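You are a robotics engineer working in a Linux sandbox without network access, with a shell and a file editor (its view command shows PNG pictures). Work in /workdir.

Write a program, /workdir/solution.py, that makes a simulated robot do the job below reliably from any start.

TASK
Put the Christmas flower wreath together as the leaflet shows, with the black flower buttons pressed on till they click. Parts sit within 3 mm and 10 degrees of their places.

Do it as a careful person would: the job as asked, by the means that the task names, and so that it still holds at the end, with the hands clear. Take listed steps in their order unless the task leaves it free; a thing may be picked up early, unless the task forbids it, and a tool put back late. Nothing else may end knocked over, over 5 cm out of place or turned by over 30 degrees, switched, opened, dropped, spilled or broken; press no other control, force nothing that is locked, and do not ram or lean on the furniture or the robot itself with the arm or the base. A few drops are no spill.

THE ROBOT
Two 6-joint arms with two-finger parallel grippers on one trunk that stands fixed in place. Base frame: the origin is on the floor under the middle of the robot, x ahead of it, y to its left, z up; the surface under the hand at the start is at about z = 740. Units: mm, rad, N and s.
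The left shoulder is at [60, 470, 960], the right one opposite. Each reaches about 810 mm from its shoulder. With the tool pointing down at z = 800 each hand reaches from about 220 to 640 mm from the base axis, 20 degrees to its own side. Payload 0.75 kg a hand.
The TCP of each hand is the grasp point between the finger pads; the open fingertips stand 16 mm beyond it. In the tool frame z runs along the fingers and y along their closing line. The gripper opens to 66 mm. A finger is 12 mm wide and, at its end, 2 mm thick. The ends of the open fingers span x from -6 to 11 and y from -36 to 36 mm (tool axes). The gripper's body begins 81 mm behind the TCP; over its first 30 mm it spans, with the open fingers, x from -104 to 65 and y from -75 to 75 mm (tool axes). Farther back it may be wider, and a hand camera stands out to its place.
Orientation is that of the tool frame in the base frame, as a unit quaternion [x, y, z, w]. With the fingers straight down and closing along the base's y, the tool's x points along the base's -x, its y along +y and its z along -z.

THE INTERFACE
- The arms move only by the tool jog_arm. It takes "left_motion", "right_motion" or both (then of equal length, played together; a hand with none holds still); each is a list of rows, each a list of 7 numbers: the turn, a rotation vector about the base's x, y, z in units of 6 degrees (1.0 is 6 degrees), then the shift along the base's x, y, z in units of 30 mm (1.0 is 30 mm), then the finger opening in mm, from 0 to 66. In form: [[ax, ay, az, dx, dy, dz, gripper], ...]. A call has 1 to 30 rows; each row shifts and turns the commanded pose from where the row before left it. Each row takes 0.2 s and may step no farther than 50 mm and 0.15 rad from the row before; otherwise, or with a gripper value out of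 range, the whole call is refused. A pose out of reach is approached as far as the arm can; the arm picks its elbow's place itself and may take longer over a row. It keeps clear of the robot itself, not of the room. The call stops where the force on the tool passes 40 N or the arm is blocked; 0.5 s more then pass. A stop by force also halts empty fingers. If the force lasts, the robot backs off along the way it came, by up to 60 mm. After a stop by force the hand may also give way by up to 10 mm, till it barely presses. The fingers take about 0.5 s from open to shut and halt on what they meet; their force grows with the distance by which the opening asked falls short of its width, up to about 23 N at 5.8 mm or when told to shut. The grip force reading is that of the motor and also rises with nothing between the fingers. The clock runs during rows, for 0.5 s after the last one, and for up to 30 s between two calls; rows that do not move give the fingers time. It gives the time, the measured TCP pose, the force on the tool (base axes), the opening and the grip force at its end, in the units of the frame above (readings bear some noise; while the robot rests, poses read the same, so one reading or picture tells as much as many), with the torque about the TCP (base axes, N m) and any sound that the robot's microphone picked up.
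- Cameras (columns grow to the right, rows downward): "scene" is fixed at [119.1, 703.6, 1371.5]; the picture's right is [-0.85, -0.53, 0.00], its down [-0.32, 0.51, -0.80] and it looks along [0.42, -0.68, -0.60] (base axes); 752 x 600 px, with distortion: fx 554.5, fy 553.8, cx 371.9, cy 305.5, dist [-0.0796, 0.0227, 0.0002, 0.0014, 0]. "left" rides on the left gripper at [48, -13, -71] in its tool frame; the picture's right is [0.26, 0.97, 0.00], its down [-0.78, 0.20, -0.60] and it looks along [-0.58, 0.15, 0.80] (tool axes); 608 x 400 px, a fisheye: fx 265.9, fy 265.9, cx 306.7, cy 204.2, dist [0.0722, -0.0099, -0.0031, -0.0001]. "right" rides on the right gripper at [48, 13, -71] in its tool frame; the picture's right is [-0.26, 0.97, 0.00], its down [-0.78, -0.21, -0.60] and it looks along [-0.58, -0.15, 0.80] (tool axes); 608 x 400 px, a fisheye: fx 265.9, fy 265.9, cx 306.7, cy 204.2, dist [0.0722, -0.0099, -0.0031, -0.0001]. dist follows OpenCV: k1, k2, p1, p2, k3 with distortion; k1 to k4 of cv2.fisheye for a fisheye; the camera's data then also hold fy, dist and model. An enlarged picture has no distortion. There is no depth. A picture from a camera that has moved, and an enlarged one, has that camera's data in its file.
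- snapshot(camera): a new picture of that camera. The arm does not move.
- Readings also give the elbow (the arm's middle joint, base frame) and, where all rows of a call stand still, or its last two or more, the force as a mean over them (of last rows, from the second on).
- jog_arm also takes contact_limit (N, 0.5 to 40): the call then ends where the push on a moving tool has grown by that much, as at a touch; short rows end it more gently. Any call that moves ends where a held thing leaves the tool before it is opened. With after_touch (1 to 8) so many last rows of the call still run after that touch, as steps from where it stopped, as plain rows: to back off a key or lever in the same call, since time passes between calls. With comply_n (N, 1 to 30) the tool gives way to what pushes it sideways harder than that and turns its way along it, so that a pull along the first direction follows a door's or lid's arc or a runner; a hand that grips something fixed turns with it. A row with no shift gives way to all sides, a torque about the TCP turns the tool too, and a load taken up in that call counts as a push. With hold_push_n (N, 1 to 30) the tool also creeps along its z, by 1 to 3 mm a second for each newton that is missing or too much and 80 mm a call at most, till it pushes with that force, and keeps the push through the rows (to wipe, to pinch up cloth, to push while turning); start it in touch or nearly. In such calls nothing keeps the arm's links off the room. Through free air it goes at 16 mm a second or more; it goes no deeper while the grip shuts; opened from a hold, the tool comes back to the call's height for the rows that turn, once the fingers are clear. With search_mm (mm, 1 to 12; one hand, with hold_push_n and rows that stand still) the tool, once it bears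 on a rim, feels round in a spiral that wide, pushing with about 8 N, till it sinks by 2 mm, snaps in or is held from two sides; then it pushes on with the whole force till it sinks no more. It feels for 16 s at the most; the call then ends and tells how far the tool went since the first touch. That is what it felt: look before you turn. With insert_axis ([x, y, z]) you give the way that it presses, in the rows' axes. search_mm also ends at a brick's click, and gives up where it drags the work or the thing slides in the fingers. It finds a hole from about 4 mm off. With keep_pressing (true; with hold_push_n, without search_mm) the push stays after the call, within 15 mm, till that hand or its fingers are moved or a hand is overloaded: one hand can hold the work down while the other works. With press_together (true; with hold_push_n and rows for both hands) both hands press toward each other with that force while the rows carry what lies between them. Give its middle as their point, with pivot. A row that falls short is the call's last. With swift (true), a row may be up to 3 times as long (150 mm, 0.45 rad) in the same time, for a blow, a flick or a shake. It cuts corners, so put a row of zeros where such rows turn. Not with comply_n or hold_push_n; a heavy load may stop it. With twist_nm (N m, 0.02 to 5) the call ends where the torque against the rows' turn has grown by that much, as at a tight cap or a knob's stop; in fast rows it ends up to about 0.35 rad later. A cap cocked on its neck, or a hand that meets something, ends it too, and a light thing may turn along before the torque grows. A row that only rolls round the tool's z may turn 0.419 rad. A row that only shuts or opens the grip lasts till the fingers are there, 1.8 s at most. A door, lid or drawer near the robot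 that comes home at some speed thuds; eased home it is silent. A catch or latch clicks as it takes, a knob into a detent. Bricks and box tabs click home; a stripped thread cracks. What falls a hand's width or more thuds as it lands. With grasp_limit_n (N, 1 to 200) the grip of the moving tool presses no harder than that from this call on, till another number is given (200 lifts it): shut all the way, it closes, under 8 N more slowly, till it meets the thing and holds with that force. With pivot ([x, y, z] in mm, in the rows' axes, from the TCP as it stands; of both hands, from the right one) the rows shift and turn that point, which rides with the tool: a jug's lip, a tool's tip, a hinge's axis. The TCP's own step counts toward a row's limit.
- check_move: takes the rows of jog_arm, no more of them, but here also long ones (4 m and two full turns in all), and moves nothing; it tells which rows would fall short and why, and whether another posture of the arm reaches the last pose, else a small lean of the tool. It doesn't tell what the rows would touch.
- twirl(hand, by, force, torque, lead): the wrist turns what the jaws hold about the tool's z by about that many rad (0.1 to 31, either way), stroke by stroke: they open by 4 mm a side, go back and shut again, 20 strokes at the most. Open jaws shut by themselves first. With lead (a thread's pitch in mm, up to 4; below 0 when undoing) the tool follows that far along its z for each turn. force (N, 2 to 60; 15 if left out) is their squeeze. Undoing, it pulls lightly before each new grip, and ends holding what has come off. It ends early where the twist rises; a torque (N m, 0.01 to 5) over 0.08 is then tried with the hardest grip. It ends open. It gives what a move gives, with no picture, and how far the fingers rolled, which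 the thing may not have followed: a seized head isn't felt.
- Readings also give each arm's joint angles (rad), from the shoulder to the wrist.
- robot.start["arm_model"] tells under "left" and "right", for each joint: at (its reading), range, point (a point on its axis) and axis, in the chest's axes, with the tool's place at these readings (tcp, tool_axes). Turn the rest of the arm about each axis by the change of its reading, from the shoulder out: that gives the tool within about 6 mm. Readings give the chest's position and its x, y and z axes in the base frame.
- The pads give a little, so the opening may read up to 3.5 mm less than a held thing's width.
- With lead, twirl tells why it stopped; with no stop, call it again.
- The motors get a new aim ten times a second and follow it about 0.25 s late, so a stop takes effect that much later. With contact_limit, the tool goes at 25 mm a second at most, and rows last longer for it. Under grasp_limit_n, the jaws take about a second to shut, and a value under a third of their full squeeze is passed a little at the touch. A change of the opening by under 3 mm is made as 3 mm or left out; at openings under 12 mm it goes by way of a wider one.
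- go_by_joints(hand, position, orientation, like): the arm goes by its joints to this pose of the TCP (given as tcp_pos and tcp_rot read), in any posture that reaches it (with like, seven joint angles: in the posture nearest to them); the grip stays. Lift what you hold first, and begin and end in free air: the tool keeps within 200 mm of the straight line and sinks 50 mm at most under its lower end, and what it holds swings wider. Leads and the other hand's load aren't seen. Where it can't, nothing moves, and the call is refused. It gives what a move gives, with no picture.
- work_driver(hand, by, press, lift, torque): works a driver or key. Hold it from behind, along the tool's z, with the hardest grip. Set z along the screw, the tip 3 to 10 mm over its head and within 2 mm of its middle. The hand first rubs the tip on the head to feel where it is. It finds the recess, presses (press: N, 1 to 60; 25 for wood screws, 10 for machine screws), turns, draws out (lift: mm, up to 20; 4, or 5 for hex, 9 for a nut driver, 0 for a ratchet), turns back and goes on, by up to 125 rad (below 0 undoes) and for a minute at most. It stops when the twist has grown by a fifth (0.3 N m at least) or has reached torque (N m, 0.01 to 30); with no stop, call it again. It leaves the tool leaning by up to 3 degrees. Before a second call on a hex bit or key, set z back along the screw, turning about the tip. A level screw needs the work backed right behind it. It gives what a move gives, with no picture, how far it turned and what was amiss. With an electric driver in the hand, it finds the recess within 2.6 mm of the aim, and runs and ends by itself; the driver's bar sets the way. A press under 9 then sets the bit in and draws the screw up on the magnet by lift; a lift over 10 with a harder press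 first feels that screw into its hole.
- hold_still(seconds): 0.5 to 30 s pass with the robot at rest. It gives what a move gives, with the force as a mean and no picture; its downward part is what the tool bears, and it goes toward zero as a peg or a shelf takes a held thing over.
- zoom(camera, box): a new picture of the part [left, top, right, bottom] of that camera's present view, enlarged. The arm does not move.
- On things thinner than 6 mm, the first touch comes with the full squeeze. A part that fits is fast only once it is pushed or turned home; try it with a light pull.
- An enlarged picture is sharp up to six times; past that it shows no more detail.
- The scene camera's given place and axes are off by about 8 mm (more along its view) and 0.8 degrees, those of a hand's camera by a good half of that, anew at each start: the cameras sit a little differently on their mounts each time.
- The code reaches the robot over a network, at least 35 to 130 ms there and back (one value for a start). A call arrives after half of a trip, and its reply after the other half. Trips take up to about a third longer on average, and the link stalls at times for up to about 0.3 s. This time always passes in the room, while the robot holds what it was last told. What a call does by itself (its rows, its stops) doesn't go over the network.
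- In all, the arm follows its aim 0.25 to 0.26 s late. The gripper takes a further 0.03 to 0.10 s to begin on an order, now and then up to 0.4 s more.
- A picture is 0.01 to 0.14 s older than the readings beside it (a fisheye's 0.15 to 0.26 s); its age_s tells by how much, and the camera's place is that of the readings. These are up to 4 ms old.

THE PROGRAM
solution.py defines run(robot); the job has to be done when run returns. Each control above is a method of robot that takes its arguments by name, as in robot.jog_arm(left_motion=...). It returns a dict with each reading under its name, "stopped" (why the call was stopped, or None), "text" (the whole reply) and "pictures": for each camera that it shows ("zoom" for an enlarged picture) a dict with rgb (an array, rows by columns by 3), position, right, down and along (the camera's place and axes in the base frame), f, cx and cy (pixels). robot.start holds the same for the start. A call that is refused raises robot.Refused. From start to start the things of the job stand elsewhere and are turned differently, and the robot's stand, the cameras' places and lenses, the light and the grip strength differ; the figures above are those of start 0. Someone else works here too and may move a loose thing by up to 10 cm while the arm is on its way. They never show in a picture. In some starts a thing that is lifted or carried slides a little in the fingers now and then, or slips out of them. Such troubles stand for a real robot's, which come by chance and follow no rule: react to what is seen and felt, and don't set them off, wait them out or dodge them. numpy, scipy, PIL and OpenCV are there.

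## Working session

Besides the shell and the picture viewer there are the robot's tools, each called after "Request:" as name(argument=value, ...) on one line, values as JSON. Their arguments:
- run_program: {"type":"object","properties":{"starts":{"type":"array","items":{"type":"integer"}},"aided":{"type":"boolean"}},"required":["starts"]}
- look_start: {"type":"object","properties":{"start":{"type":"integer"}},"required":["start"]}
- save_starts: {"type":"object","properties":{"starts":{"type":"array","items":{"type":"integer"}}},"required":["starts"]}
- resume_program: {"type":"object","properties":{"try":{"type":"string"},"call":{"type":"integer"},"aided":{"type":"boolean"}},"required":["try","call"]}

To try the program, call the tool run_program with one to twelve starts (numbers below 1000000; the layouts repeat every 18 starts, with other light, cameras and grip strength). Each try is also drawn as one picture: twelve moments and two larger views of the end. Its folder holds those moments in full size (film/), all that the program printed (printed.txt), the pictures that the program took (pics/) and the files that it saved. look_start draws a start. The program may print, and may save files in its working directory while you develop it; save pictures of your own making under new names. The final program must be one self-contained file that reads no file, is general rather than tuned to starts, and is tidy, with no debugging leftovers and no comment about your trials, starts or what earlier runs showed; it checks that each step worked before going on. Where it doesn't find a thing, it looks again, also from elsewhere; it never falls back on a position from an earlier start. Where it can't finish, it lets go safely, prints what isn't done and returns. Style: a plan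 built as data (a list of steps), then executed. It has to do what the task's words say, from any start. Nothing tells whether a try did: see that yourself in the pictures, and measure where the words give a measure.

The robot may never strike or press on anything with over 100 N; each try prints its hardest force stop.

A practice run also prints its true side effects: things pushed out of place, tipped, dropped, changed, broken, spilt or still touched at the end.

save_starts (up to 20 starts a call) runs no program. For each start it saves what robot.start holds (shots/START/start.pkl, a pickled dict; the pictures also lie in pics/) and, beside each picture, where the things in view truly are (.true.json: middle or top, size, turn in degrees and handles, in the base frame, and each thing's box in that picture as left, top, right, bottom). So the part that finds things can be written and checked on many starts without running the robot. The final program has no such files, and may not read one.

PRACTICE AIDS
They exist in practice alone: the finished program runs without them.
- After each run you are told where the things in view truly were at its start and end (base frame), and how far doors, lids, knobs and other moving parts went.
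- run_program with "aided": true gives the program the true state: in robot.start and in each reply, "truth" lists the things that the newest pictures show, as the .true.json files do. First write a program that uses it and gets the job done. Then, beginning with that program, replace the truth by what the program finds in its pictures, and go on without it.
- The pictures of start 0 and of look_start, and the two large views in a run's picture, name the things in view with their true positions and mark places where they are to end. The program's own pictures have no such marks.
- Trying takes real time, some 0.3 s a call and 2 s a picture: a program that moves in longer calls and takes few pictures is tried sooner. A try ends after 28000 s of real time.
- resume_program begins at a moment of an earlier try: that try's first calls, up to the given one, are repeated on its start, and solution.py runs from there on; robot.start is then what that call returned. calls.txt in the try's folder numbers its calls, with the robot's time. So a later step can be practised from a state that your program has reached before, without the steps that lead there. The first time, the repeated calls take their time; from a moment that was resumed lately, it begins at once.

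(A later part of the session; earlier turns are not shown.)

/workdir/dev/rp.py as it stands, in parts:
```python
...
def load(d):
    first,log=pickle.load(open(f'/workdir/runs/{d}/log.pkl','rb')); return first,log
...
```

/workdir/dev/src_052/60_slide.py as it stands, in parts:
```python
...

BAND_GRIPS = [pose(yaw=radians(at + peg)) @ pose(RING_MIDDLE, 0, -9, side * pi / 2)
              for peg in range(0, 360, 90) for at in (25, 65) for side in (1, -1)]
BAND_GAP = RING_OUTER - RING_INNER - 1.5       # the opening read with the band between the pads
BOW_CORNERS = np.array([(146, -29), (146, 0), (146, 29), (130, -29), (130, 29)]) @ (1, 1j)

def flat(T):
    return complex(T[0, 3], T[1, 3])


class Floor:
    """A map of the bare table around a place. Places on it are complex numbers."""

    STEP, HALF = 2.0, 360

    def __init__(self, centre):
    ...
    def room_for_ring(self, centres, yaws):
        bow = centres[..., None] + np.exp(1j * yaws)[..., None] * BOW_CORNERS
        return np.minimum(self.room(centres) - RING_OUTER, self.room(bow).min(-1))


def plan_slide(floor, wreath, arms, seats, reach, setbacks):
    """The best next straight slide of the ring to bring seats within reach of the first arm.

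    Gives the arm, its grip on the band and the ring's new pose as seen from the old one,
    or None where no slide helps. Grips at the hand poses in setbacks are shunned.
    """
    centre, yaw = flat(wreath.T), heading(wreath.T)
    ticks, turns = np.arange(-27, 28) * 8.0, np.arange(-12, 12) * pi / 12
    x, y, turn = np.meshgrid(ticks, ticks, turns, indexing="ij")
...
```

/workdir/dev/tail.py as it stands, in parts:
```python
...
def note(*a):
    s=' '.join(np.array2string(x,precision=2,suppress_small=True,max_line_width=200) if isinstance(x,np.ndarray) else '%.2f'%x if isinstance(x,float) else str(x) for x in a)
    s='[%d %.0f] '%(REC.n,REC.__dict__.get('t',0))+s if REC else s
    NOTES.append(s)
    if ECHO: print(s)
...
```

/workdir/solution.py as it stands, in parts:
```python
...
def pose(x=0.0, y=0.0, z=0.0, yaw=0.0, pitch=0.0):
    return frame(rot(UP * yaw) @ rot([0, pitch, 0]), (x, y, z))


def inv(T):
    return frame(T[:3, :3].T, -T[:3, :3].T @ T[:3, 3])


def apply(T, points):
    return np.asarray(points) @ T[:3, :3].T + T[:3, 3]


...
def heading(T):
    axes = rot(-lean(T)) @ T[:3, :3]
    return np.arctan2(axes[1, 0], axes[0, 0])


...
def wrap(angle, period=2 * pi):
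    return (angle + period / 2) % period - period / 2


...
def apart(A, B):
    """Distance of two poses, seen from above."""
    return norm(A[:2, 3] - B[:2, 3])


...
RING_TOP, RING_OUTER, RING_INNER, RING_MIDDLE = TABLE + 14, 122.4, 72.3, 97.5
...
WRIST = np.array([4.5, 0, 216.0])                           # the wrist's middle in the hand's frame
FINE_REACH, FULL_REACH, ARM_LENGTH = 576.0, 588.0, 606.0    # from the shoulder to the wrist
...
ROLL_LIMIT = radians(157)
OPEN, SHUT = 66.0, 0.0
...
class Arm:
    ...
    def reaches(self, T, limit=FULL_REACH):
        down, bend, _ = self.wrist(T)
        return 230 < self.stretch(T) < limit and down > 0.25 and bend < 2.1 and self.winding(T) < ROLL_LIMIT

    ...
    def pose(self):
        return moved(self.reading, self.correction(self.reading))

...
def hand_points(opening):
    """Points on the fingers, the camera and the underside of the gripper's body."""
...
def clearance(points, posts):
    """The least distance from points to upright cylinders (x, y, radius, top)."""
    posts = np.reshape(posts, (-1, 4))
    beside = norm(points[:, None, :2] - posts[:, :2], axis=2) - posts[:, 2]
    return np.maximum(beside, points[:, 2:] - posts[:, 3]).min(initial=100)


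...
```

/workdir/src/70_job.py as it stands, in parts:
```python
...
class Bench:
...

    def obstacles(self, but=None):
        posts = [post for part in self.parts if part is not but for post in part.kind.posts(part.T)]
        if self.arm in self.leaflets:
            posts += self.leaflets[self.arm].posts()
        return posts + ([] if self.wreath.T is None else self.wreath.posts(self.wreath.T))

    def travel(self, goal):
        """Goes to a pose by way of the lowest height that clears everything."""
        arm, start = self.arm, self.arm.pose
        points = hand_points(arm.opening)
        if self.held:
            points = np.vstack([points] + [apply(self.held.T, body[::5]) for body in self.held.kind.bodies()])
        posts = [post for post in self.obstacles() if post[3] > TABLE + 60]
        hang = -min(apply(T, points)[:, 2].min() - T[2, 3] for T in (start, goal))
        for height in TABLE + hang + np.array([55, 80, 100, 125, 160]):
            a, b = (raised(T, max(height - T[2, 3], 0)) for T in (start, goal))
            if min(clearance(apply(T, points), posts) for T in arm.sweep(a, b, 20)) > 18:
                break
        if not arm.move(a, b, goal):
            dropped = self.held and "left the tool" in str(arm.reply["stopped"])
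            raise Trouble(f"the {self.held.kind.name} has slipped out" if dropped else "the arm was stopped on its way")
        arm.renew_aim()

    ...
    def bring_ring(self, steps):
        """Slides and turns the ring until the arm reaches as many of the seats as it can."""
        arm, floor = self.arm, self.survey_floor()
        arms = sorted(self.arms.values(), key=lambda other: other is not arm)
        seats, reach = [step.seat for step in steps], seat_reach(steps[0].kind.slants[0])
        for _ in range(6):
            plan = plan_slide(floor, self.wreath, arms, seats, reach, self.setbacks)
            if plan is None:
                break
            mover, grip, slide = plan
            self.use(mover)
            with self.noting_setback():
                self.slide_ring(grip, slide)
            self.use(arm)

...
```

```bash
cd /workdir; cat src/20_shapes.py | sed -n 1,266p
```

```text
# ---------------------------------------------------------------- edge models
# A model maps the camera's place, in the thing's frame, to rows of visible edge points:
# point, tangent, outward normal, colour step from outside to inside (zero: any), weight.

ANY = np.zeros(3)
BRIGHT = np.ones(3) / 3 ** 0.5
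GREEN = np.array([-1, 1, 0]) / 2 ** 0.5
RED = -GREEN
WAX = np.array([0.45, -0.89, 0])


def edges(points, tangent, normal, shade, weight=1.0):
    columns = [np.broadcast_to(c, (len(points), 3)) for c in (points, tangent, normal, shade)]
    return np.column_stack(columns + [np.broadcast_to(weight, len(points))])


def line(a, b, normal, shade, count, weight=1.0):
    along = np.subtract(b, a)
    points = a + (np.arange(count)[:, None] + 0.5) / count * along
    return edges(points, along / norm(along), normal, shade, weight)


def circle(radius, count, centre=(0, 0)):
    """A flat curve, as rows of x, y and normal; a negative radius makes a hole."""
    u = unit((np.arange(count) + 0.5) * 2 * pi / count)
    return np.c_[centre + abs(radius) * u, np.sign(radius) * u]


def polyline(corners, count):
    corners = np.array(corners, float)
    steps = np.diff(corners, axis=0)
    length = np.r_[0, np.cumsum(norm(steps, axis=1))]
    s = (np.arange(count) + 0.5) * length[-1] / count
    t = steps[np.searchsorted(length, s) - 1]
    return np.c_[np.interp(s, length, corners[:, 0]), np.interp(s, length, corners[:, 1]),
                 t[:, ::-1] * [1, -1] / norm(t, axis=1)[:, None]]


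def stroke(a, b, width, count):
    middle = polyline([a, b], count)
    return np.vstack([np.c_[middle[:, :2] + s * middle[:, 2:] * width / 2, s * middle[:, 2:]]
                      for s in (1, -1)])


def repeated(times, *curves, mirror=True):
    c = np.vstack(curves)
    if mirror:
        c = np.r_[c, c * [1, -1, 1, -1]]
    turns = [rot(UP * 2 * pi * i / times)[:2, :2].T for i in range(times)]
    return np.vstack([np.c_[c[:, :2] @ R, c[:, 2:] @ R] for R in turns])


def rim(curve, z, shade, weight=1.0):
    zero = np.zeros(len(curve))
    return edges(np.c_[curve[:, :2], zero + z], np.c_[-curve[:, 3], curve[:, 2], zero],
                 np.c_[curve[:, 2:], zero], shade, weight)


def facing(curve, eye):
    """Cosine between the wall under a curve and the line of sight."""
    to_eye = eye[:2] - curve[:, :2]
    return (to_eye * curve[:, 2:]).sum(1) / np.sqrt((to_eye ** 2).sum(1) + eye[2] ** 2)


def plate(curve, bottom, top, eye, shade=BRIGHT):
    f = facing(curve, eye)
    return np.r_[rim(curve, top, np.where(f[:, None] > 0.05, shade, ANY),
                     np.where(abs(f - 0.03) < 0.06, 0.3, 1.0)),
                 rim(curve, bottom, ANY, (f > 0.2) * 0.3)]


def flanks(centre, radius, bottom, top, eye, shade, count, weight=1.0):
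    """The two outlines of an upright cylinder."""
    to_eye = eye[:2] - centre
    half = np.arccos(min(radius / (norm(to_eye) + 1e-9), 1))
    weight *= norm(to_eye) > radius + 0.12 * eye[2]
    return np.vstack([line(np.r_[centre + radius * u, bottom], np.r_[centre + radius * u, top],
                           np.r_[u, 0], shade, count, weight)
                      for u in unit(np.arctan2(to_eye[1], to_eye[0]) + np.array([half, -half]))])


def behind(rows, eye, posts):
    """The rows that the upright cylinders (x, y, radius, top) do not hide."""
    posts = np.reshape(posts, (-1, 4))
    ray = ((eye[:2] - rows[:, :2]) @ (1, 1j))[:, None]
    start = (rows[:, :2] @ (1, 1j))[:, None] - posts[:, :2] @ (1, 1j)
    end = (posts[:, 3] - rows[:, 2:3]) / (eye[2] - rows[:, 2:3])
    t = np.clip(-(start * ray.conj()).real / (abs(ray) ** 2 + 1e-9), 0, np.maximum(end, 0))
    return rows[((end < 1e-3) | (abs(start + t * ray) > posts[:, 2])).all(1)]


def lathe(profile):
    u = unit(np.arange(48) * pi / 24)
    return np.vstack([np.c_[r * u, np.full(48, z)] for r, z in profile])


def silhouette(body, eye, shade, count):
    """The outline of a convex body, given as points."""
    middle = body.mean(0)
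    ahead = (middle - eye) / norm(middle - eye)
    right = np.cross(ahead, [0.6, 0.8, 0])
    rays = body - eye
    uv = rays @ np.c_[right, np.cross(ahead, right)] / (rays @ ahead)[:, None]
    hull = cv2.convexHull(np.float32(uv * 1e3), returnPoints=False).ravel()
    hull = np.r_[hull, hull[0]]
    length = np.r_[0, np.cumsum(norm(np.diff(uv[hull], axis=0), axis=1))]
    s = (np.arange(count) + 0.5) * length[-1] / count
    points = np.stack([np.interp(s, length, c) for c in body[hull].T], 1)
    tangent = np.diff(body[hull], axis=0)[np.searchsorted(length, s) - 1]
    normal = np.cross(tangent, points - eye)
    normal *= (np.sign((normal * (points - middle)).sum(1)) / norm(normal, axis=1))[:, None]
    return edges(points, tangent / norm(tangent, axis=1)[:, None], normal, shade)


LEAF_OUTLINE = repeated(2, polyline(
    [(38.5, 0), (37.4, 2.44), (35, 5.15), (31.2, 8.37), (27.1, 10.76), (23, 12.39), (18.4, 13),
     (14.7, 12.66), (10.5, 11.23), (8, 9.6)], 24))
LEAF_VEINS = np.r_[
    repeated(2, *[stroke((x + 1.5, 1.6), (x + 6, 6.5), 0.55, 3) for x in (12, 18, 24)]),
    repeated(2, stroke((13, 0), (35, 0), 0.85, 10), mirror=False)]
LEAF_SLOT = repeated(2, polyline([(0, 3.38), (6.4, 3.38)], 5), polyline([(6.95, 2.9), (6.95, 0)], 3))

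PETAL = np.linspace(0, 1.52, 20)
FLOWER_OUTLINE = repeated(5, polyline((14.6, 0) + unit(PETAL) * (10.4, 9.5), 11))
FLOWER_STROKES = np.r_[
    repeated(5, stroke(9.3 * unit(radians(16)), 15.5 * unit(radians(16)), 1.36, 3)),
    repeated(5, stroke((9.3, 0), (19, 0), 1.36, 5), [(8.3, 0, -1, 0), (19.8, 0, 1, 0)], mirror=False)]

BERRY = 20.62 * unit(pi / 6)
COLLAR_OUTLINE = repeated(
    6, polyline([(29.5, 0), (28.7, 1.82), (26.3, 3.44), (24.3, 6.81)], 7),
    polyline([(24.1, 6.81), (21.9, 5.4)], 2),
    polyline(BERRY + 3.87 * unit(radians(np.linspace(-40, 30, 6))), 3))
COLLAR_BERRIES = repeated(6, circle(3.21, 14, BERRY), mirror=False)
COLLAR_VEINS = repeated(6, stroke((19, 0), (28, 0), 0.7, 5), mirror=False)

BUTTON_PROFILE = np.array([(3.2, 1.3), (4.5, 0), (8, 0), (8, 9.6), (7.2, 12.2), (4.1, 14.2), (0.3, 14.7)])
BUTTON_BODY = lathe(BUTTON_PROFILE)
CANDLE_RADIUS, CANDLE_TOP = 10.4, 70.5
CANDLE_PROFILE = np.array([(CANDLE_RADIUS, 0), (CANDLE_RADIUS, CANDLE_TOP), (8.2, 72.3), (2, 72.3)])
FLAME_BODY = lathe([(2, 73), (4.05, 78.2), (3.15, 85.3), (0.55, 92.9)])


def leaf_edges(eye):
    if eye[2] < 0:
        hub = circle(10.5, 40)
        return np.r_[plate(LEAF_OUTLINE, 4.5, 0, eye), plate(hub[abs(hub[:, 0]) < 6], 8, 0, eye),
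                     rim(LEAF_SLOT, 0, BRIGHT)]
    blade = np.r_[plate(LEAF_OUTLINE, 0, 4.5, eye), rim(LEAF_VEINS, 4.5, BRIGHT, 0.6)]
    return np.r_[behind(blade, eye, [(0, 0, 11, 8)]), rim(LEAF_SLOT, 8, BRIGHT),
                 rim(circle(10.5, 40), 8, ANY, 0.5)]


def flower_edges(eye):
    if eye[2] < 0:
        return np.r_[plate(FLOWER_OUTLINE, 8, 3.5, eye), rim(circle(11, 40), 0, ANY, 0.7),
                     rim(circle(-4.15, 20), 0, BRIGHT)]
    return np.r_[plate(FLOWER_OUTLINE, 3.5, 8, eye), rim(FLOWER_STROKES, 8, BRIGHT, 0.7),
                 rim(circle(-4.15, 20), 8, ANY)]


def collar_edges(eye):
    if eye[2] < 0:
        return np.r_[plate(COLLAR_OUTLINE, 6.5, 2, eye), rim(circle(17.3, 48), 0, GREEN)]
    holly = np.r_[plate(COLLAR_OUTLINE, 2, 6.5, eye, GREEN), rim(COLLAR_BERRIES, 6.5, RED),
                  rim(COLLAR_VEINS, 6.5, BRIGHT, 0.7)]
    hub = np.r_[circle(17.3, 48), circle(-14.8, 48)]
    return np.r_[behind(holly, eye, [(0, 0, 17.8, 10)]),
                 rim(hub, 10, BRIGHT, (facing(hub, eye) > 0.08) * 0.5)]


def creases(profile, eye):
    """The circles at the corners of a turned body's profile, but for the last, where they show."""
    rows, before = [], False
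    for (r, z), (dr, dz) in zip(profile, np.diff(profile, axis=0)):
        curve = circle(r, 32)
        sight = eye - np.c_[curve[:, :2], np.full(len(curve), z)]
        after = (dz * (sight[:, :2] * curve[:, 2:]).sum(1) - dr * sight[:, 2]) > 0.1 * np.hypot(dr, dz) * norm(eye)
        rows.append(rim(curve, z, ANY, after | before))
        before = after
    return np.vstack(rows)


def button_outline(eye):
    return silhouette(BUTTON_BODY, eye, -BRIGHT, 60)


def button_edges(eye):
    return np.r_[button_outline(eye), creases(BUTTON_PROFILE[0 if eye[2] < 0 else 2:6], eye)]


def whole_candle_edges(eye, shade=RED):
    flame = silhouette(FLAME_BODY, eye, ANY, 30)
    corners = behind(creases(CANDLE_PROFILE, eye), eye, [(0, 0, 4.8, 88)])
    corners[corners[:, 2] == 0, 9:12] = shade
    return np.r_[flanks(np.zeros(2), CANDLE_RADIUS, 1, CANDLE_TOP - 2, eye, shade, 36),
                 flame[flame[:, 2] > 75], corners]


def candle_edges(eye):
    """A candle with its foot hidden in a holder or a cup."""
    rows = whole_candle_edges(eye, WAX)
    return rows[rows[:, 2] > 20]


RING_TOP, RING_OUTER, RING_INNER, RING_MIDDLE = TABLE + 14, 122.4, 72.3, 97.5
PEGS = RING_MIDDLE * unit(radians([0, 90, 180, 270]))
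CUPS = RING_MIDDLE * unit(radians([45, 135, 225, 315]))
PEG_HEIGHT, CUP_HEIGHT = 24.4, 16.0
BOW = np.array([(x, y, z) for x in (118, 147) for y in (-31, 31) for z in (-14, 0)])


def band_edges(eye):
    curve = np.r_[circle(RING_OUTER, 240), circle(-RING_INNER, 150)]
    f = facing(curve, eye)
    return np.r_[rim(curve, 0, np.where(f[:, None] > 0, GREEN, -BRIGHT), abs(f - 0.04) > 0.06),
                 rim(curve, TABLE - RING_TOP, -BRIGHT, (f > 0.1) * 0.3)]


def cup_edges(eye):
    rows = []
    for cup in CUPS:
        wall, bore = circle(13.3, 40, cup), circle(-11, 32, cup)
        rows += [rim(wall, CUP_HEIGHT, np.where(facing(wall, eye)[:, None] > -0.6, BRIGHT, ANY)),
                 rim(bore, CUP_HEIGHT - 1, BRIGHT, (facing(bore, eye) > -0.5) * 0.5)]
    return np.vstack(rows)


def peg_edges(peg, eye):
    tip = circle(2.95, 12, peg)
    return np.r_[flanks(peg, 2.95, 9, PEG_HEIGHT - 4, eye, RED, 6),
                 rim(tip, PEG_HEIGHT - 2, BRIGHT, facing(tip, eye) > -0.45)]


def finger_point(gap, side, far, outer, height):
    """A point on one of the four long edges of a finger."""
    x = 4.9 + 0.375 * height if far else -4.9 - 0.185 * height
    y = gap / 2 + (1.9 + 0.45 * height if outer else 0.103 * height - 0.17)
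    return np.array([x, side * y, height])


def finger_edges(gap, eye):
    rows = []
    for side in (1, -1):
        def at(far, outer, height):
            return finger_point(gap, side, far, outer, height)
        inside_seen = float(gap / 2 - side * eye[1] > 4)
        rows += [line(at(0, 1, 1), at(0, 1, 22), (-1, side, -0.5), -BRIGHT, 20),
                 line(at(1, 0, 1), at(1, 0, 55), (1, 0, 0), -BRIGHT, 30, inside_seen),
                 line(at(0, 0, 0) + (1, 0, 0), at(1, 0, 0) - (1, 0, 0), -UP, -BRIGHT, 12, inside_seen),
                 line(at(0, 0, 0), at(0, 1, 0), -UP, -BRIGHT, 2, 0.5)]
    return np.vstack(rows)


def finger_bodies(gap):
    """Convex pieces of the fingers, as points: the wedge, its knuckle and its base."""
    bodies = []
    for side in (1, -1):
        bodies.append([finger_point(gap, side, far, outer, h)
                       for far in (0, 1) for outer in (0, 1) for h in np.linspace(0, 70, 15)])
        across = side * (gap / 2 + np.linspace(6.9, 27, 4))
        bodies.append([(x, y, z) for x, z in circle(10.4, 16, (-12.7, 65.4))[:, :2] for y in across])
        bodies.append([(x, y * 1.04, z) for x in (-12.7, 0, 26.6) for y in across for z in (70, 85)])
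    return [np.array(body) for body in bodies]
```

```bash
cd /workdir; grep -n "class Wreath" -A95 src/40_find.py; cat dev/build.sh; ls dev; head -c 3000 runs/056_start828/calls.txt | cut -c1-160; wc -l runs/056_start828/calls.txt
```

```text
238:class Wreath:
239-    """The ring's pose, with x towards the bow, and the steps whose parts sit on it."""
240-
241-    def __init__(self):
242-        self.T, self.done = None, []
243-
244-    def uncovered(self):
245-        """The steps whose parts are the topmost on their pegs and cups."""
246-        return list({tuple(step.seat[:2, 3].round()): step for step in self.done}.values())
247-
248-    def posts(self, T=np.eye(4)):
249-        posts = [(*apply(T, np.r_[xy, 0])[:2], radius, T[2, 3] + top)
250-                 for places, radius, top in ((CUPS, 14, CUP_HEIGHT), (PEGS, 4, PEG_HEIGHT)) for xy in places]
251-        return posts + [post for step in self.done for post in step.kind.posts(T @ step.seat)]
252-
253-    def bodies(self):
254-        return [lathe([(RING_OUTER + 1, -14), (RING_OUTER + 1, 0)]), BOW] + [
255-            lathe([(r, 0), (r, top)]) + (x, y, 0) for x, y, r, top in self.posts()]
256-
257-    def marks(self, eye):
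258-        """The edges that tell how the ring is turned."""
259-        rows = [behind(np.vstack([cup_edges(eye)] + [peg_edges(peg, eye) for peg in PEGS]), eye, self.posts()[8:])]
260-        candles = [post for post in self.posts() if post[3] > 50]
261-        for seat in (step.seat[:3, 3] for step in self.done if step.kind is BUTTON):
262-            rows.append(behind(button_outline(eye - seat)[::2] + np.r_[seat, np.zeros(10)], eye, candles))
263-        return np.vstack(rows)
264-
265-    def edges(self, eye):
266-        return np.r_[behind(band_edges(eye), eye, self.posts()), self.marks(eye)]
267-
268-    def agreement(self, view, T, slack):
269-        m = match(view, self.marks, T, slack)
270-        return (m[:, 7] * m[:, 8] * np.exp(-m[:, 3] ** 2)).sum(), m[:, 8].sum()
271-
272-    def turned_to_fit(self, view, T, degrees):
273-        turn = max(radians(degrees), key=lambda a: self.agreement(view, T @ pose(yaw=a), 1.2)[0])
274-        return fit(self.edges, T @ pose(yaw=turn), view, FINE, (3, 3, 3, 0.02, 0.02, 0.03))
275-
276-    def is_sound(self, view, found, support=50, excused=0):
277-        """Whether a fit rests on enough edges, and on enough of the marks but for some excused."""
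278-        agreed, expected = self.agreement(view, found.T, 0.5)
279-        note('ring',ps(found.T),'q',found.quality,round(found.support),'marks',round(agreed),round(expected),found.doubt*np.array([1,1,1,97,97,97]))  #DEV
280-        return found.quality > 0.45 and found.support > support and agreed > 0.25 * expected - excused
281-
282-    def track(self, view, doubt):
283-        """Fits the ring near its last pose, known to about doubt mm; None where it is not there."""
284-        if doubt < 2:
285-            found = fit(self.edges, self.T, view, FINE, (doubt, doubt, doubt, 0.01, 0.01, doubt / 100))
286-            return found if self.is_sound(view, found, 28, 8) else self.track(view, 6)
287-        band = fit(band_edges, self.T, view, (8, 5, 3, 2, 1.2, 0.8), (doubt,) * 3 + (0.03, 0.03, 1e-3))
288-        found = self.turned_to_fit(view, band.T, np.arange(-12, 12.1, 0.75))
289-        return found if self.is_sound(view, found, excused=-3) else None
290-
291-    def search(self, view, centre, half):
292-        """Seeks the ring around a place; its turn is found only to within quarter turns."""
293-        points = grid(centre, half + RING_OUTER, RING_TOP, 3.0)
294-        score, _ = outline_cue(view, band_edges, points, [0.0], 1.5)
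295-        bands = [fit(band_edges, pose(*points[at]), view, (10, 7, 5, 3, 2, 1.2, 0.8),
296-                     (20, 20, 15, 0.08, 0.08, 1e-3)) for at in peaks(score, 12, 0.02, 3)]
297-        if not bands:
298-            return None
299-        near = 0 if self.T is None else np.degrees(heading(self.T))
300-        found = self.turned_to_fit(view, max(bands, key=lambda f: f.support).T, near + np.arange(-45, 45))
301-        return found if self.is_sound(view, found) else None
302-
303-
304-def bow_turn(view, T):
305-    """The turn that takes the x axis of a ring's pose to its bow; None where that is not seen."""
306-    spots = np.array([(r, y, -4.0) for r in (130, 135, 140) for y in (-22, -15, 15, 22)])
307-    red = np.nan_to_num([redness(view.colour(apply(T @ pose(yaw=k * pi / 2), spots))) for k in range(4)])
308-    return pose(yaw=red.argmax() * pi / 2) if (red > 0.22).sum() == 1 else None
309-
310-
311-class Leaflet:
312-    """The leaflet on its stand: in the way of the hands, and full of pictures of the parts."""
313-
314-    HALF, HEIGHT, LEAN = 222, 311, radians(30)
315-    RINGS = [(160, 199), (53, 193), (-53, 193), (-160, 193), (160, 58), (53, 53), (-53, 70), (-160, 71)]
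316-
317-    def __init__(self, views):
318-        ellipse = unit(np.arange(8) * pi / 4) * (38, 29)
319-        pattern = np.r_[ellipse, 0.35 * ellipse[::2], 1.75 * ellipse[1::2]]
320-        spots = (np.array(self.RINGS)[:, None] + pattern).reshape(-1, 2)
321-        self.spots = apply(pose(z=TABLE, pitch=self.LEAN), np.c_[np.zeros(len(spots)), spots])
322-        self.paper = np.tile(np.repeat([-1.0, 1.0], 8), len(self.RINGS))
323-        place = np.array([720, 0, 0.0])
324-        for steps, counts in (((12, 12, 0.08), (17, 27, 3)), ((3, 3, 0.02), (4, 4, 4))):
325-            ticks = np.meshgrid(*[np.arange(-n, n + 1) * step for step, n in zip(steps, counts)])
326-            guesses = place + np.stack(ticks, -1).reshape(-1, 3)
327-            place = guesses[self.likeness(views, guesses).argmax()]
328-        self.T = pose(place[0], place[1], TABLE, place[2])
329-        note('leaflet',place)  #DEV
330-
331-    def likeness(self, views, guesses):
332-        """For rows of x, y and yaw: how much lighter the paper shows than the printed rings."""
333-        xy = (self.spots[:, :2] @ (1, 1j)) * np.exp(1j * guesses[:, 2:]) + (guesses[:, :2] @ (1, 1j))[:, None]
#!/bin/bash
# build.sh [experiment]  -> solution.py with dev tail ; build.sh final -> clean
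cd /workdir
if [ "$1" = final ]; then cat src/*.py | grep -v '#DEV' > solution.py; else cat src/*.py ${1:+dev/$1.py} dev/tail.py > solution.py; fi
python3 -m py_compile solution.py && wc -l solution.py
ba.py
both.pkl
build.sh
buttons.pkl
chk.py
e1.py
e2.py
e3.py
e4.py
e5.py
ed.py
fing.py
fitlib.py
fl.py
h_030_start108.pkl
h_030_start109.pkl
h_030_start110.pkl
h_030_start111.pkl
h_030_start112.pkl
h_030_start114.pkl
h_030_start115.pkl
h_030_start116.pkl
h_030_start117.pkl
h_030_start118.pkl
h_030_start120.pkl
h_030_start123.pkl
h_031_start120.pkl
h_f032_start104.pkl
h_f032_start108.pkl
h_f032_start111.pkl
h_f032_start115.pkl
h_f032_start117.pkl
h_f032_start120.pkl
h_f032_start131.pkl
h_f032_start137.pkl
h_f032_start139.pkl
h_f032_start140.pkl
h_f032_start142.pkl
h_f032_start143.pkl
h_f034_start0.pkl
h_f034_start4.pkl
h_f034_start9.pkl
h_g036_start199.pkl
h_g036_start200.pkl
h_g036_start201.pkl
h_g036_start202.pkl
h_g036_start204.pkl
h_g036_start205.pkl
h_g036_start206.pkl
h_g036_start208.pkl
h_g036_start211.pkl
h_g036_start212.pkl
h_g036_start213.pkl
h_g036_start215.pkl
harv2.py
harv3.py
harv4.py
harvest.py
k_050_start504.pkl
k_050_start506.pkl
k_050_start507.pkl
k_050_start508.pkl
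k_050_start511.pkl
k_050_start512.pkl
k_050_start513.pkl
k_050_start514.pkl
k_050_start516.pkl
k_050_start517.pkl
k_050_start519.pkl
k_050_start521.pkl
kin.py
kp.py
mont.py
mp.py
n.sh
parts.py
plt.py
pp.py
pp2.py
reach.pkl
ringm.py
rp.py
sheet.py
slides.py
solution_032.py
solution_052.py
src_029
src_030
src_032
src_036
src_039
src_047
src_050
src_051
src_052
stage.sh
stands0.txt
t1.py
t10.py
t11.py
t12.py
t13.py
t14.py
t15.py
t16.py
t17.py
t18.py
t19.py
t2.py
t20.py
t21.py
t22.py
t23.py
t24.py
t25.py
t26.py
t27.py
t28.py
t3.py
t4.py
t5.py
t6.py
t7.py
t8.py
t9.py
tail.py
v1.py
v10.py
v11.py
v12.py
v13.py
v2.py
v3.py
v4.py
v5.py
v6.py
v7.py
v8.py
v9.py
x1.py
x2.py
x3.py
x4.py
x5.py
x6.py
x7.py
x8.py
xlib.py
zz.py
1 4.4 s jog_arm
2 5.2 s go_by_joints
3 6.5 s jog_arm
4 6.6 s snapshot
5 8.3 s jog_arm
6 9.1 s go_by_joints
7 11.8 s jog_arm
8 12.6 s go_by_joints
9 13.8 s jog_arm
10 13.9 s snapshot
11 15.6 s jog_arm
12 16.4 s go_by_joints
13 21.2 s jog_arm
14 22.0 s go_by_joints
15 22.1 s snapshot
16 25.2 s jog_arm
17 26.0 s go_by_joints
18 26.1 s snapshot
19 28.1 s jog_arm
20 28.9 s go_by_joints
21 29.0 s snapshot
22 32.3 s jog_arm
23 33.1 s go_by_joints
24 33.2 s snapshot
25 35.4 s jog_arm
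26 36.2 s go_by_joints
27 36.3 s snapshot
28 40.4 s jog_arm
29 41.2 s go_by_joints
30 46.3 s jog_arm
31 47.1 s go_by_joints
32 47.2 s snapshot
33 49.5 s jog_arm
34 50.3 s go_by_joints
35 50.4 s snapshot
36 52.4 s jog_arm
37 53.2 s go_by_joints
38 53.3 s snapshot
39 57.4 s jog_arm
40 58.2 s go_by_joints
41 58.3 s snapshot
42 61.3 s jog_arm
43 62.1 s go_by_joints
44 62.2 s snapshot
45 67.3 s jog_arm
46 68.1 s go_by_joints
47 68.2 s snapshot
48 71.1 s jog_arm
49 72.0 s go_by_joints
50 72.0 s snapshot
51 75.3 s jog_arm
52 76.1 s go_by_joints
53 76.2 s snapshot
54 78.5 s jog_arm
55 79.3 s go_by_joints
56 79.4 s snapshot
57 82.8 s jog_arm
58 83.6 s go_by_joints
59 83.7 s snapshot
60 87.4 s jog_arm
61 88.2 s go_by_joints
62 88.3 s snapshot
63 90.0 s jog_arm
64 90.8 s go_by_joints
65 90.8 s snapshot
66 97.1 s jog_arm
67 97.9 s go_by_joints
68 102.4 s jog_arm
69 103.2 s go_by_joints
70 103.3 s snapshot
71 108.1 s jog_arm
72 109.0 s go_by_joints
73 109.0 s snapshot
74 110.4 s jog_arm
75 112.0 s jog_arm
76 116.4 s jog_arm
77 117.2 s go_by_joints
78 117.4 s snapshot
79 120.4 s jog_arm
80 121.2 s go_by_joints
81 121.3 s snapshot
82 123.6 s jog_arm
83 124.5 s go_by_joints
84 124.5 s snapshot
85 128.7 s jog_arm
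86 129.5 s go_by_joints
87 134.4 s jog_arm
88 135.2 s go_by_joints
89 135.3 s snapshot
90 137.7 s jog_arm
91 138.5 s go_by_joints
92 138.6 s snapshot
93 141.4 s jog_arm
94 142.2 s go_by_joints
95 142.3 s snapshot
96 145.7 s jog_arm
97 146.5 s go_by_joints
98 146.6 s snapshot
99 149.0 s jog_arm
100 149.8 s go_by_joints
101 149.8 s snapshot
102 153.3 s jog_arm
103 154.2 s go_by_joints
104 154.2 s snapshot
105 156.0 s jog_arm
106 157.0 s jog_arm
107 159.8 s jog_arm
108 160.6 s go_by_joints
109 160.7 s snapshot
110 164.9 s jog_arm
111 165.7 s go_by_joints
112 165.8 s snapshot
113 169.0 s jog_arm
114 169.8 s go_by_joints
115 169.9 s snapshot
116 174.9 s jog_arm
117 175.7 s go_by_joints
118 175.8 s snapshot
119 178.6 s jog_arm
120 179.4 s go_by_joints
121 179.5 s snapshot
122 182.7 s jog_arm
123 183.5 s go_by_joints
124 183.6 s snapshot
125 186.0 s jog_arm
126 186.8 s go_by_joints
127 186.9 s snapshot
128 190.3 s jog_arm
129 191.1 s go_by_joints
130 191.2 s snapshot
131 193.0 s jog_arm
132 194.0 s jog_arm
133 196.8 s jog_arm
134 197.6 s go_by_joints
135 197.7 s snapshot
136 201.9 s jog_arm
137 202.8 s go_by_joints
138 202.9 s snapshot
139 206.1 s jog_arm
140 206.9 s go_by_joints
141 207.0 s snapshot
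142 212.0 s jog_arm
143 212.8 s go_by_joints
144 212.9 s snapshot
145 215.7 s jog_arm
146 
472 runs/056_start828/calls.txt
```

```bash
cd /workdir; ls shots | tr '\n' ' '; ls shots/0 shots/0/pics; python3 - <<'E'
import json,glob,numpy as np
for s in range(18):
    fs=glob.glob(f'shots/{s}/pics/*.true.json')+glob.glob(f'shots/{s}/*.true.json')
    d={}
    for f in fs:
        j=json.load(open(f))
        things=j if isinstance(j,list) else j.get('things',j)
        for t in things:
            n=t.get('name')
            if 'ring' in n or 'leaflet' in n or 'stand' in n: d[n]=t
    out=[]
    for n,t in d.items():
        p=t.get('middle') or t.get('top')
        out.append(f"{n} {p} turn {t.get('turn') or t.get('turn_deg')}")
        if 'ring' in n: out.append('D=%.0f'%min(np.hypot(p[0]-60,p[1]-470),np.hypot(p[0]-60,p[1]+470)))
    print(s,out)
E
```

```text
0 1 10 1007 1010 11 12 13 14 15 16 17 18 19 2 20 22 25 28 3 30 31 32 33 34 35 4 43 46 5 5003 6 61 64 7 777 8 9 shots/0:
pics
start.pkl

shots/0/pics:
000_left.json
000_left.png
000_left.true.json
000_right.json
000_right.png
000_right.true.json
000_scene.json
000_scene.png
000_scene.true.jsonTraceback (most recent call last):
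  File "<stdin>", line 15, in <module>
TypeError: 'NoneType' object is not subscriptable
```

```bash
cd /workdir; sed -n 333,370p src/40_find.py; cat dev/tail.py; cat dev/t28.py; cat dev/x8.py
```

```text
        xy = (self.spots[:, :2] @ (1, 1j)) * np.exp(1j * guesses[:, 2:]) + (guesses[:, :2] @ (1, 1j))[:, None]
        points = np.dstack([xy.real, xy.imag, np.broadcast_to(self.spots[:, 2], xy.shape)])
        total, count = 0, 0
        for view in views:
            image, seen = view.from_above(points)
            light = np.log(image[..., 2] + 25).reshape(len(guesses), -1, 16)
            seen = seen.reshape(light.shape)
            mean = (light * seen).sum(2, keepdims=True) / (seen.sum(2, keepdims=True) + 1e-9)
            total += (np.tanh(8 * (light - mean)) * seen).reshape(len(guesses), -1) @ self.paper
            count += seen.sum((1, 2))
        return total / (count + 60)

    def bodies(self):
        top = self.HEIGHT * unit(pi / 2 - self.LEAN)
        return [np.array([(k * top[0], y, k * top[1]) for k in np.linspace(0, 1, 8)
                          for y in np.linspace(-self.HALF - 8, self.HALF + 8, 8)])]

    def posts(self):
        return [(*apply(self.T, (x + 18, y, 0))[:2], 20, TABLE + (x + 10) / np.tan(self.LEAN))
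                for x in range(0, 160, 20) for y in np.linspace(14 - self.HALF, self.HALF - 14, 18)]


def clutter(view, points, sharp=False):
    """Which points of a level grid a view shows, and at which of them it shows an edge.

    With sharp, soft edges like that of the hand's own shadow do not count.
    """
    def slope(image):
        return norm(np.hypot(cv2.Sobel(image, -1, 1, 0), cv2.Sobel(image, -1, 0, 1)), axis=2) / 8

    image, seen = view.from_above(points)
    image = np.log(cv2.GaussianBlur(image, (0, 0), 0.7) + 25)
    ray = points - view.T[:3, 3]
    seen = ndimage.binary_erosion(seen, iterations=2) & (norm(ray[..., :2], axis=2) < -1.4 * ray[..., 2])
    edge = seen & (slope(image) > 0.055)
    if sharp:
        edge &= slope(image - cv2.GaussianBlur(image, (0, 0), 2.5)) > 0.032
    return seen, edge


# ================= development only
import pickle, time, traceback
class Recorder:
    def __init__(s, robot):
        s.r=robot; s.start=robot.start; s.Refused=robot.Refused; s.log=[]; s.n=0
        s.first=s.strip(robot.start)
    def strip(s, reply):
        r=dict(reply)
        if r.get('pictures'): r['pictures']={k:{a:b for a,b in p.items() if a!='rgb'} for k,p in r['pictures'].items()}
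        return r
    def __getattr__(s, name):
        def call(**k):
            s.n+=1
            try: reply=getattr(s.r,name)(**k)
            except s.Refused as e:
                s.log.append((name,k,str(e))); note('REFUSED',name,e); raise
            s.log.append((name,k,s.strip(reply))); s.t=reply.get('time_s',s.__dict__.get('t',0))
            if reply.get('stopped') or any('out of reach' in a for a in reply): note('STOP',name,reply['stopped'],[a for a in reply if 'reach' in a])
            return reply
        return call
REC=None; NOTES=[]
def note(*a):
    s=' '.join(np.array2string(x,precision=2,suppress_small=True,max_line_width=200) if isinstance(x,np.ndarray) else '%.2f'%x if isinstance(x,float) else str(x) for x in a)
    s='[%d %.0f] '%(REC.n,REC.__dict__.get('t',0))+s if REC else s
    NOTES.append(s)
    if ECHO: print(s)
ECHO=False
def ps(T): return np.r_[T[:3,3],np.degrees(np.r_[lean(T)[:2],heading(T)])]
_run=run
def run(robot):
    global REC
    REC=Recorder(robot); t0=time.process_time()
    try: _run(REC)
    except Exception:
        note(traceback.format_exc()); print(traceback.format_exc()[-600:])
    finally:
        note('cpu',time.process_time()-t0)
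        if not ECHO:
            pickle.dump((REC.first,REC.log),open('log.pkl','wb')); open('notes.txt','w').write('\n'.join(NOTES)+'\n')
def dev_floor(floor,T):
    im=np.dstack([np.where(floor.seen,255,150)]*3).astype(np.uint8); im[floor.distance==0]=(0,0,200); im[floor.edges]=0
    cv2.circle(im,(180,180),61,(0,160,0)); cv2.imwrite(('/workdir/pics/' if ECHO else '')+'floor%03d.png'%REC.n,im[::-1])
import sys; sys.path.insert(0,'/workdir/dev')
from t6 import *
d='054_start730'; S=old(d); S.note=lambda *a:None
class R: start=load(d)[0]
b=S.Bench(R); arm=b.arm=b.arms['right']
steps=[s for st in S.PLAN for s in st]
def trial(cx,cy,yaw,k):
    b.wreath.T=S.pose(cx,cy,754,np.radians(yaw)); b.wreath.done=[s for s in steps if s not in (steps[12+k],steps[16+k])]
    st=steps[12+k]; out=[round(b.distance_to(st))]
    for slant in (0,15,22,30):
        grip=S.COLLAR.grips[0]@S.pose(z=6,pitch=-np.radians(slant))@S.pose(z=-6)
        b.held=S.Part(S.COLLAR,S.inv(grip))
        out.append(round(b.best_pose(b.hand_at(st),57)[1],1))
    return out
print(trial(368,57,100.5,2))
for c in ((368,57),(420,20),(430,-70),(380,130)):
    for a in range(0,360,20):
        print(c,a,trial(*c,a,0))

# experiment: resume with all but one collar and its candle mounted; the collar is gripped with the spare slant
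_steps=[s for st in PLAN for s in st]
def _init(self): self.T,self.done=None,[s for k,s in enumerate(_steps) if k not in (14,18)]
Wreath.__init__=_init
COLLAR.__dict__['slants']=(0,22)
```

```bash
cd /workdir; head -c 900 shots/0/pics/000_scene.true.json; echo; python3 - <<'E'
import json,glob,numpy as np
for s in range(18):
    d={}
    for f in glob.glob(f'shots/{s}/pics/*.true.json'):
        j=json.load(open(f))
        things=j if isinstance(j,list) else j.get('things',j)
        for t in things:
            n=t.get('name')
            if 'ring' in n or 'leaflet' in n or 'stand' in n: d[n]=t
    out=[]
    for n,t in d.items():
        p=[v for k,v in t.items() if 'mid' in k or 'cent' in k or 'pos' in k or 'top' in k][0]
        out.append(f"{n} {p} {[v for k,v in t.items() if 'turn' in k]}")
        if 'ring' in n: out.append('D=%.0f'%min(np.hypot(p[0]-60,p[1]-470),np.hypot(p[0]-60,p[1]+470)))
    print(s,out)
E
```

```text
{"time_s": 0.0, "things": [{"name": "wreath ring", "centre": [527.0, -50.0, 759.0], "size": [245.0, 267.0, 37.0], "yaw": -88.0, "tilt": 0, "foot_top_z": [740.0, 777.0], "box": [336, 247, 477, 331]}, {"name": "wooden leaf pair", "centre": [363.0, 386.0, 760.0], "size": [77.0, 26.0, 8.0], "yaw": -171.0, "tilt": 0, "foot_top_z": [756.0, 764.0], "box": [319, 483, 375, 515]}, {"name": "pink wooden flower", "centre": [541.0, 350.0, 760.0], "size": [47.0, 48.0, 8.0], "yaw": 99.0, "tilt": 0, "foot_top_z": [756.0, 764.0], "box": [240, 405, 275, 433]}, {"name": "holly collar", "centre": [369.0, -314.0, 761.0], "size": [59.0, 51.0, 10.0], "yaw": 131.0, "tilt": 0, "foot_top_z": [756.0, 766.0], "box": [520, 235, 549, 252]}, {"name": "red battery candle", "centre": [535.0, -248.0, 794.0], "size": [21.0, 21.0, 93.0], "yaw": 101.0, "tilt": 0, "foot_top_z": [748.0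, 841.0], "box": [443, 201, 456, 239]}, {
0 ['wreath ring [527.0, -50.0, 759.0] []', 'D=628']
1 ['wreath ring [434.0, 46.0, 759.0] []', 'D=565']
2 ['wreath ring [488.0, -1.0, 759.0] []', 'D=635']
3 ['wreath ring [518.0, 57.0, 759.0] []', 'D=617']
4 ['wreath ring [475.0, 12.0, 759.0] []', 'D=618']
5 ['wreath ring [427.0, 84.0, 759.0] []', 'D=533']
6 ['wreath ring [441.0, 91.0, 759.0] []', 'D=537']
7 ['wreath ring [479.0, 58.0, 759.0] []', 'D=588']
8 ['wreath ring [497.0, 39.0, 759.0] []', 'D=614']
9 ['wreath ring [528.0, -56.0, 759.0] []', 'D=625']
10 ['wreath ring [512.0, 94.0, 759.0] []', 'D=588']
11 ['wreath ring [438.0, 83.0, 759.0] []', 'D=541']
12 ['wreath ring [540.0, -39.0, 759.0] []', 'D=645']
13 ['wreath ring [426.0, -63.0, 759.0] []', 'D=547']
14 ['wreath ring [513.0, 59.0, 759.0] []', 'D=612']
15 ['wreath ring [438.0, 117.0, 759.0] []', 'D=517']
16 ['wreath ring [459.0, 77.0, 759.0] []', 'D=560']
17 ['wreath ring [392.0, 81.0, 759.0] []', 'D=511']
```

```bash
cd /workdir; for f in runs/*/notes.txt; do s=$(echo $f | sed 's/.*start\([0-9]*\).*/\1/'); l=$(grep -m1 ' leaflet ' $f | sed 's/.*leaflet//'); [ -n "$l" ] && echo "$((s%18)) $l"; done | sort -n | awk '!seen[$1]++'; cat dev/t6.py | head -60; grep -l "has been moved" runs/*/printed.txt | wc -l; ls runs | wc -l
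```

```text
0  [702.   -75.    -0.08] 0.69
1  [675.    66.    -0.16]
2  [675.    54.    -0.04] 0.73
3  [684.    90.     0.04]
4  [663.    12.    -0.06]
5  [696.   186.    -0.22] 0.73
6  [696.    69.    -0.14] 0.69
7  [744.    69.    -0.02] 0.69
8  [738.   21.    0.1]
9  [738.    27.     0.08]
10  [684.   153.    -0.02]
11  [681.  72.   0.] 0.70
12  [741.   -42.     0.04] 0.72
13  [612.   -27.    -0.08] 0.75
14  [672.   120.    -0.06] 0.74
15  [684.   168.     0.08] 0.72
16  [744.    45.     0.26]
17  [636.   42.   -0.2] 0.52
import sys; sys.path.insert(0,'/workdir/dev')
from rp import *
import plt, importlib.util
np.set_printoptions(suppress=True,precision=2,linewidth=170)
def old(d):
    sp=importlib.util.spec_from_file_location('old',f'/workdir/runs/{d}/solution.py'); m=importlib.util.module_from_spec(sp); sys.modules['old']=m; sp.loader.exec_module(m); m.dev_floor=lambda *a:None; return m
def play(S,d,stop):
    S.REC=S.Recorder(Replay(d,stop))
    try: S._run(S.REC)
    except End: pass
2
195
```

```bash
cd /workdir; cp -r src dev/src_056; cp solution.py dev/solution_056.py; python3 - <<'E'
import re
p='src/60_slide.py'; s=open(p).read()
old=s[s.index('BAND_GRIPS = '):s.index('BAND_GAP = ')]
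s=s.replace(old,'BAND_PITCHES = radians([0, 15, -15, 28, -28, -40])      # of the hand on the band; leaning, it reaches farther\n')
s=s.replace('''def flat(T):
    return complex(T[0, 3], T[1, 3])
''','''def flat(T):
    return complex(T[0, 3], T[1, 3])


def band_grips(pitch):
    """Hand poses on the ring with the band between the fingers, between its pegs and cups."""
    return [pose(yaw=radians(at + peg)) @ pose(RING_MIDDLE, 0, 5 * abs(np.sin(pitch)) - 9, side * pi / 2, pitch)
            for peg in range(0, 360, 90) for at in (25, 65) for side in (1, -1)]
''')
i=s.index('def plan_slide')
s=s[:i]+'''def useful_slides(floor, wreath, arm, seats, reach):
    """The free straight slides of the ring that take seats towards an arm's reach.

    Gives, slide by slide, the ring's places and headings along the way and the effort left after it.
    """
    centre, yaw = flat(wreath.T), heading(wreath.T)
    ticks, turns = np.arange(-27, 28) * 8.0, np.arange(-12, 12) * pi / 12
    x, y, turn = np.meshgrid(ticks, ticks, turns, indexing="ij")
    shift, here = x + 1j * y, (27, 27, 12)
    room = floor.room_for_ring(centre + shift, yaw + turn)
    margin = min(7, room[here] - 1)
    free, toll = room >= margin, 0.5 + 0.06 * np.maximum(16 - room, 0)

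    places = (centre + shift)[..., None] + np.exp(1j * (yaw + turn))[..., None] * [flat(s) for s in seats]
    beyond = abs(places - complex(*arm.shoulder[:2])) - reach
    count = (beyond < 0).sum(-1)
    worth = 16 * count + np.clip(-beyond, 0, 25).sum(-1) / 10 + 0.15 * np.minimum(room, 25)
    cost = np.where(free & (count > 0), -worth, np.inf)
    for _ in range(70):
        nearby = np.min([np.roll(cost, way, axis) for axis in range(3) for way in (1, -1)], 0)
        cost = np.where(free, np.minimum(cost, nearby + toll), np.inf)

    better = (cost < cost[here]) & (abs(turn) < radians(125))
    if count[here]:
        better &= (cost < -worth[here] - 8) & ((count > count[here]) | (cost < cost[here] - 2.5))
    effort = (cost + 0.02 * abs(shift) + 0.8 * abs(turn) - 2 * (cost == -worth))[better]
    along = np.linspace(0, 1, 13)
    centres, yaws = centre + shift[better][:, None] * along, yaw + turn[better][:, None] * along
    room = floor.room_for_ring(centres, yaws)
    clear = room.min(1) >= margin - 1
    note('slides',cost[here],count[here],margin,len(effort),clear.sum())  #DEV
    return centres[clear], yaws[clear], (effort + 0.2 * np.maximum(16 - room[:, -1], 0))[clear]


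def plan_slide(floor, wreath, arms, slides, pitch, posts, setbacks):
    """The best of the slides that a hand at this pitch can make, clear of the posts around the ring.

    Gives the arm, its grip on the band and the ring's new pose as seen from the old one, or None.
    The first arm is preferred, and grips at the hand poses in setbacks are shunned.
    """
    centres, yaws, effort = slides
    choice, least, turned = None, np.inf, np.exp(1j * yaws)
    for arm, grip in product(arms, band_grips(pitch)):
        opened, closed = (clearance(apply(grip, hand_points(gap)), wreath.posts()) for gap in (OPEN, BAND_GAP))
        if not len(effort) or opened < 1 or not arm.reaches(wreath.T @ grip):
            continue
        wrist = centres + turned * flat(grip @ pose(z=WRIST[2])) - complex(*arm.shoulder[:2])
        roll = wrap(yaws + heading(grip) - np.angle(wrist))
        finger = floor.room((centres + turned * flat(grip) * (1 + 37 / RING_MIDDLE))[:, [0, -1]])
        possible = ((abs(wrist) < FULL_REACH - 12) & (abs(roll) < ROLL_LIMIT - 0.1)).all(1) & (finger > 4).all(1)
        tried = sum(apart(wreath.T @ grip, T) < 12 for T in setbacks)
        awkward = 4 * (arm is not arms[0]) + 6 * tried + 0.6 * max(0, 6 - closed) + abs(wrist).max(1) / 60
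        total = np.where(possible, effort + awkward, np.inf)
        k = total.argmin()
        way = [pose(centre.real, centre.imag, RING_TOP, yaw) for centre, yaw in zip(centres[k], yaws[k])]
        if total[k] < least and all(clearance(apply(T @ grip, hand_points(OPEN)), posts) > 20 * abs(pitch) for T in way):
            choice, least = (arm, grip, (*(inv(way[0]) @ way[-1])[:2, 3], yaws[k, -1] - yaws[k, 0])), total[k]
    note('plan',np.degrees(pitch),least,choice and choice[0].side,np.array(choice[2] if choice else 0))  #DEV
    return choice
'''
open(p,'w').write(s)

p='src/70_job.py'; s=open(p).read()
old=s[s.index('    def obstacles(self'):s.index('    def travel(')]
s=s.replace(old,'''    def surroundings(self, but=None):
        posts = [post for part in self.parts if part is not but for post in part.kind.posts(part.T)]
        return posts + (self.leaflets[self.arm].posts() if self.arm in self.leaflets else [])

    def obstacles(self, but=None):
        return self.surroundings(but) + ([] if self.wreath.T is None else self.wreath.posts(self.wreath.T))

''')
s=s.replace('''            plan = plan_slide(floor, self.wreath, arms, seats, reach, self.setbacks)
            if plan is None:
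                break
''','''            slides = useful_slides(floor, self.wreath, arm, seats, reach)
            for pitch in BAND_PITCHES[:1] if any(map(self.slants_for, steps)) else BAND_PITCHES:
                if plan := plan_slide(floor, self.wreath, arms, slides, pitch, self.surroundings(), self.setbacks):
                    break
            else:
                return
''')
open(p,'w').write(s)
E
grep -n "slants" src/*.py | head -20; cat dev/rp.py; ls runs/05[0-2]*/log.pkl | wc -l
```

```text
src/40_find.py:80:    slants: tuple = (0,)    # degrees by which the hand may lean back to reach it
src/70_job.py:236:    def slants_for(self, step):
src/70_job.py:237:        """The two least slants of the hand with which the arm reaches a seat."""
src/70_job.py:238:        return [slant for slant in step.kind.slants if self.distance_to(step) < seat_reach(slant) + 12][:2]
src/70_job.py:244:        seats, reach = [step.seat for step in steps], seat_reach(steps[0].kind.slants[0])
src/70_job.py:247:            for pitch in BAND_PITCHES[:1] if any(map(self.slants_for, steps)) else BAND_PITCHES:
src/70_job.py:267:            return [step for step in steps if kind.slants[0] in self.slants_for(step)]
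src/70_job.py:271:        steps = [step for step in steps if self.slants_for(step)]
src/70_job.py:355:    def best_grip(self, part, slants):
src/70_job.py:357:        for rank, (grips, pitch) in enumerate(grip_choices(part, slants)):
src/70_job.py:363:    def choose_grip(self, part, slants):
src/70_job.py:364:        hand, pitch, _ = self.best_grip(part, slants)
src/70_job.py:418:        arm, kind, slants = self.arm, part.kind, self.slants_for(step)
src/70_job.py:420:        hand, pitch = self.choose_grip(part, slants)
src/70_job.py:432:            hand, pitch = self.choose_grip(part, slants)
src/70_job.py:491:        k = np.argmin([strain + self.best_grip(rest, kind.slants)[2] for strain, rest in zip(strains, rests)])
src/70_job.py:781:def grip_choices(part, slants):
src/70_job.py:789:    T, slants = (raised(kind.turned_over(part.T), -0.5), (0,)) if part.face_down else (part.T, slants)
src/70_job.py:800:        yield standing(*-radians(slants)), None
"replay helpers"
import pickle,cv2,numpy as np,glob,sys,os
sys.path[:0]=['/workdir','/workdir/dev']
class End(BaseException): pass
class Refused(Exception): pass
def load(d):
    first,log=pickle.load(open(f'/workdir/runs/{d}/log.pkl','rb')); return first,log
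def pic(f,meta):
    p=dict(meta); p['rgb']=cv2.imread(f)[:,:,::-1].copy(); return p
class Replay:
    Refused=Refused
    def __init__(s,d,stop=None,base=0):
        s.d=d; s.start,s.log=load(d); s.i=0; s.stop=stop or len(s.log); s.k=0
        n=sum(len(r.get('pictures') or ()) for _,_,r in s.log if not isinstance(r,str))
        s.files=sorted(glob.glob(f'/workdir/runs/{d}/pics/*.png'),key=lambda f:int(os.path.basename(f).split('_')[0]))[-n:]
    def __getattr__(s,name):
        def call(**k):
            if s.i>=s.stop: raise End()
            n,kk,r=s.log[s.i]; s.i+=1
            if n!=name: print('DIVERGED at',s.i,n,name); raise End()
            if isinstance(r,str): raise Refused(r)
            r=dict(r)
            if r.get('pictures'): r['pictures']={c:pic(s.files[s.k],m) for c,m in r['pictures'].items()}; s.k+=1
            return r
        return call
def draw(S,v,model,T,im=None,k=1,col=(255,0,255)):
    if im is None: im=cv2.resize(v.rgb[:,:,::-1],None,fx=k,fy=k,interpolation=cv2.INTER_CUBIC)
    E=model(S.apply(S.inv(T),v.T[:3,3])); uv=v.project(S.apply(T,E[:,:3])); ok=(E[:,12]>0)&v.shows(uv)
    for u in (uv[ok]+.5)*k-.5: cv2.circle(im,(int(u[0]*16),int(u[1]*16)),11,col,-1,cv2.LINE_AA,4)
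    return im
12
```

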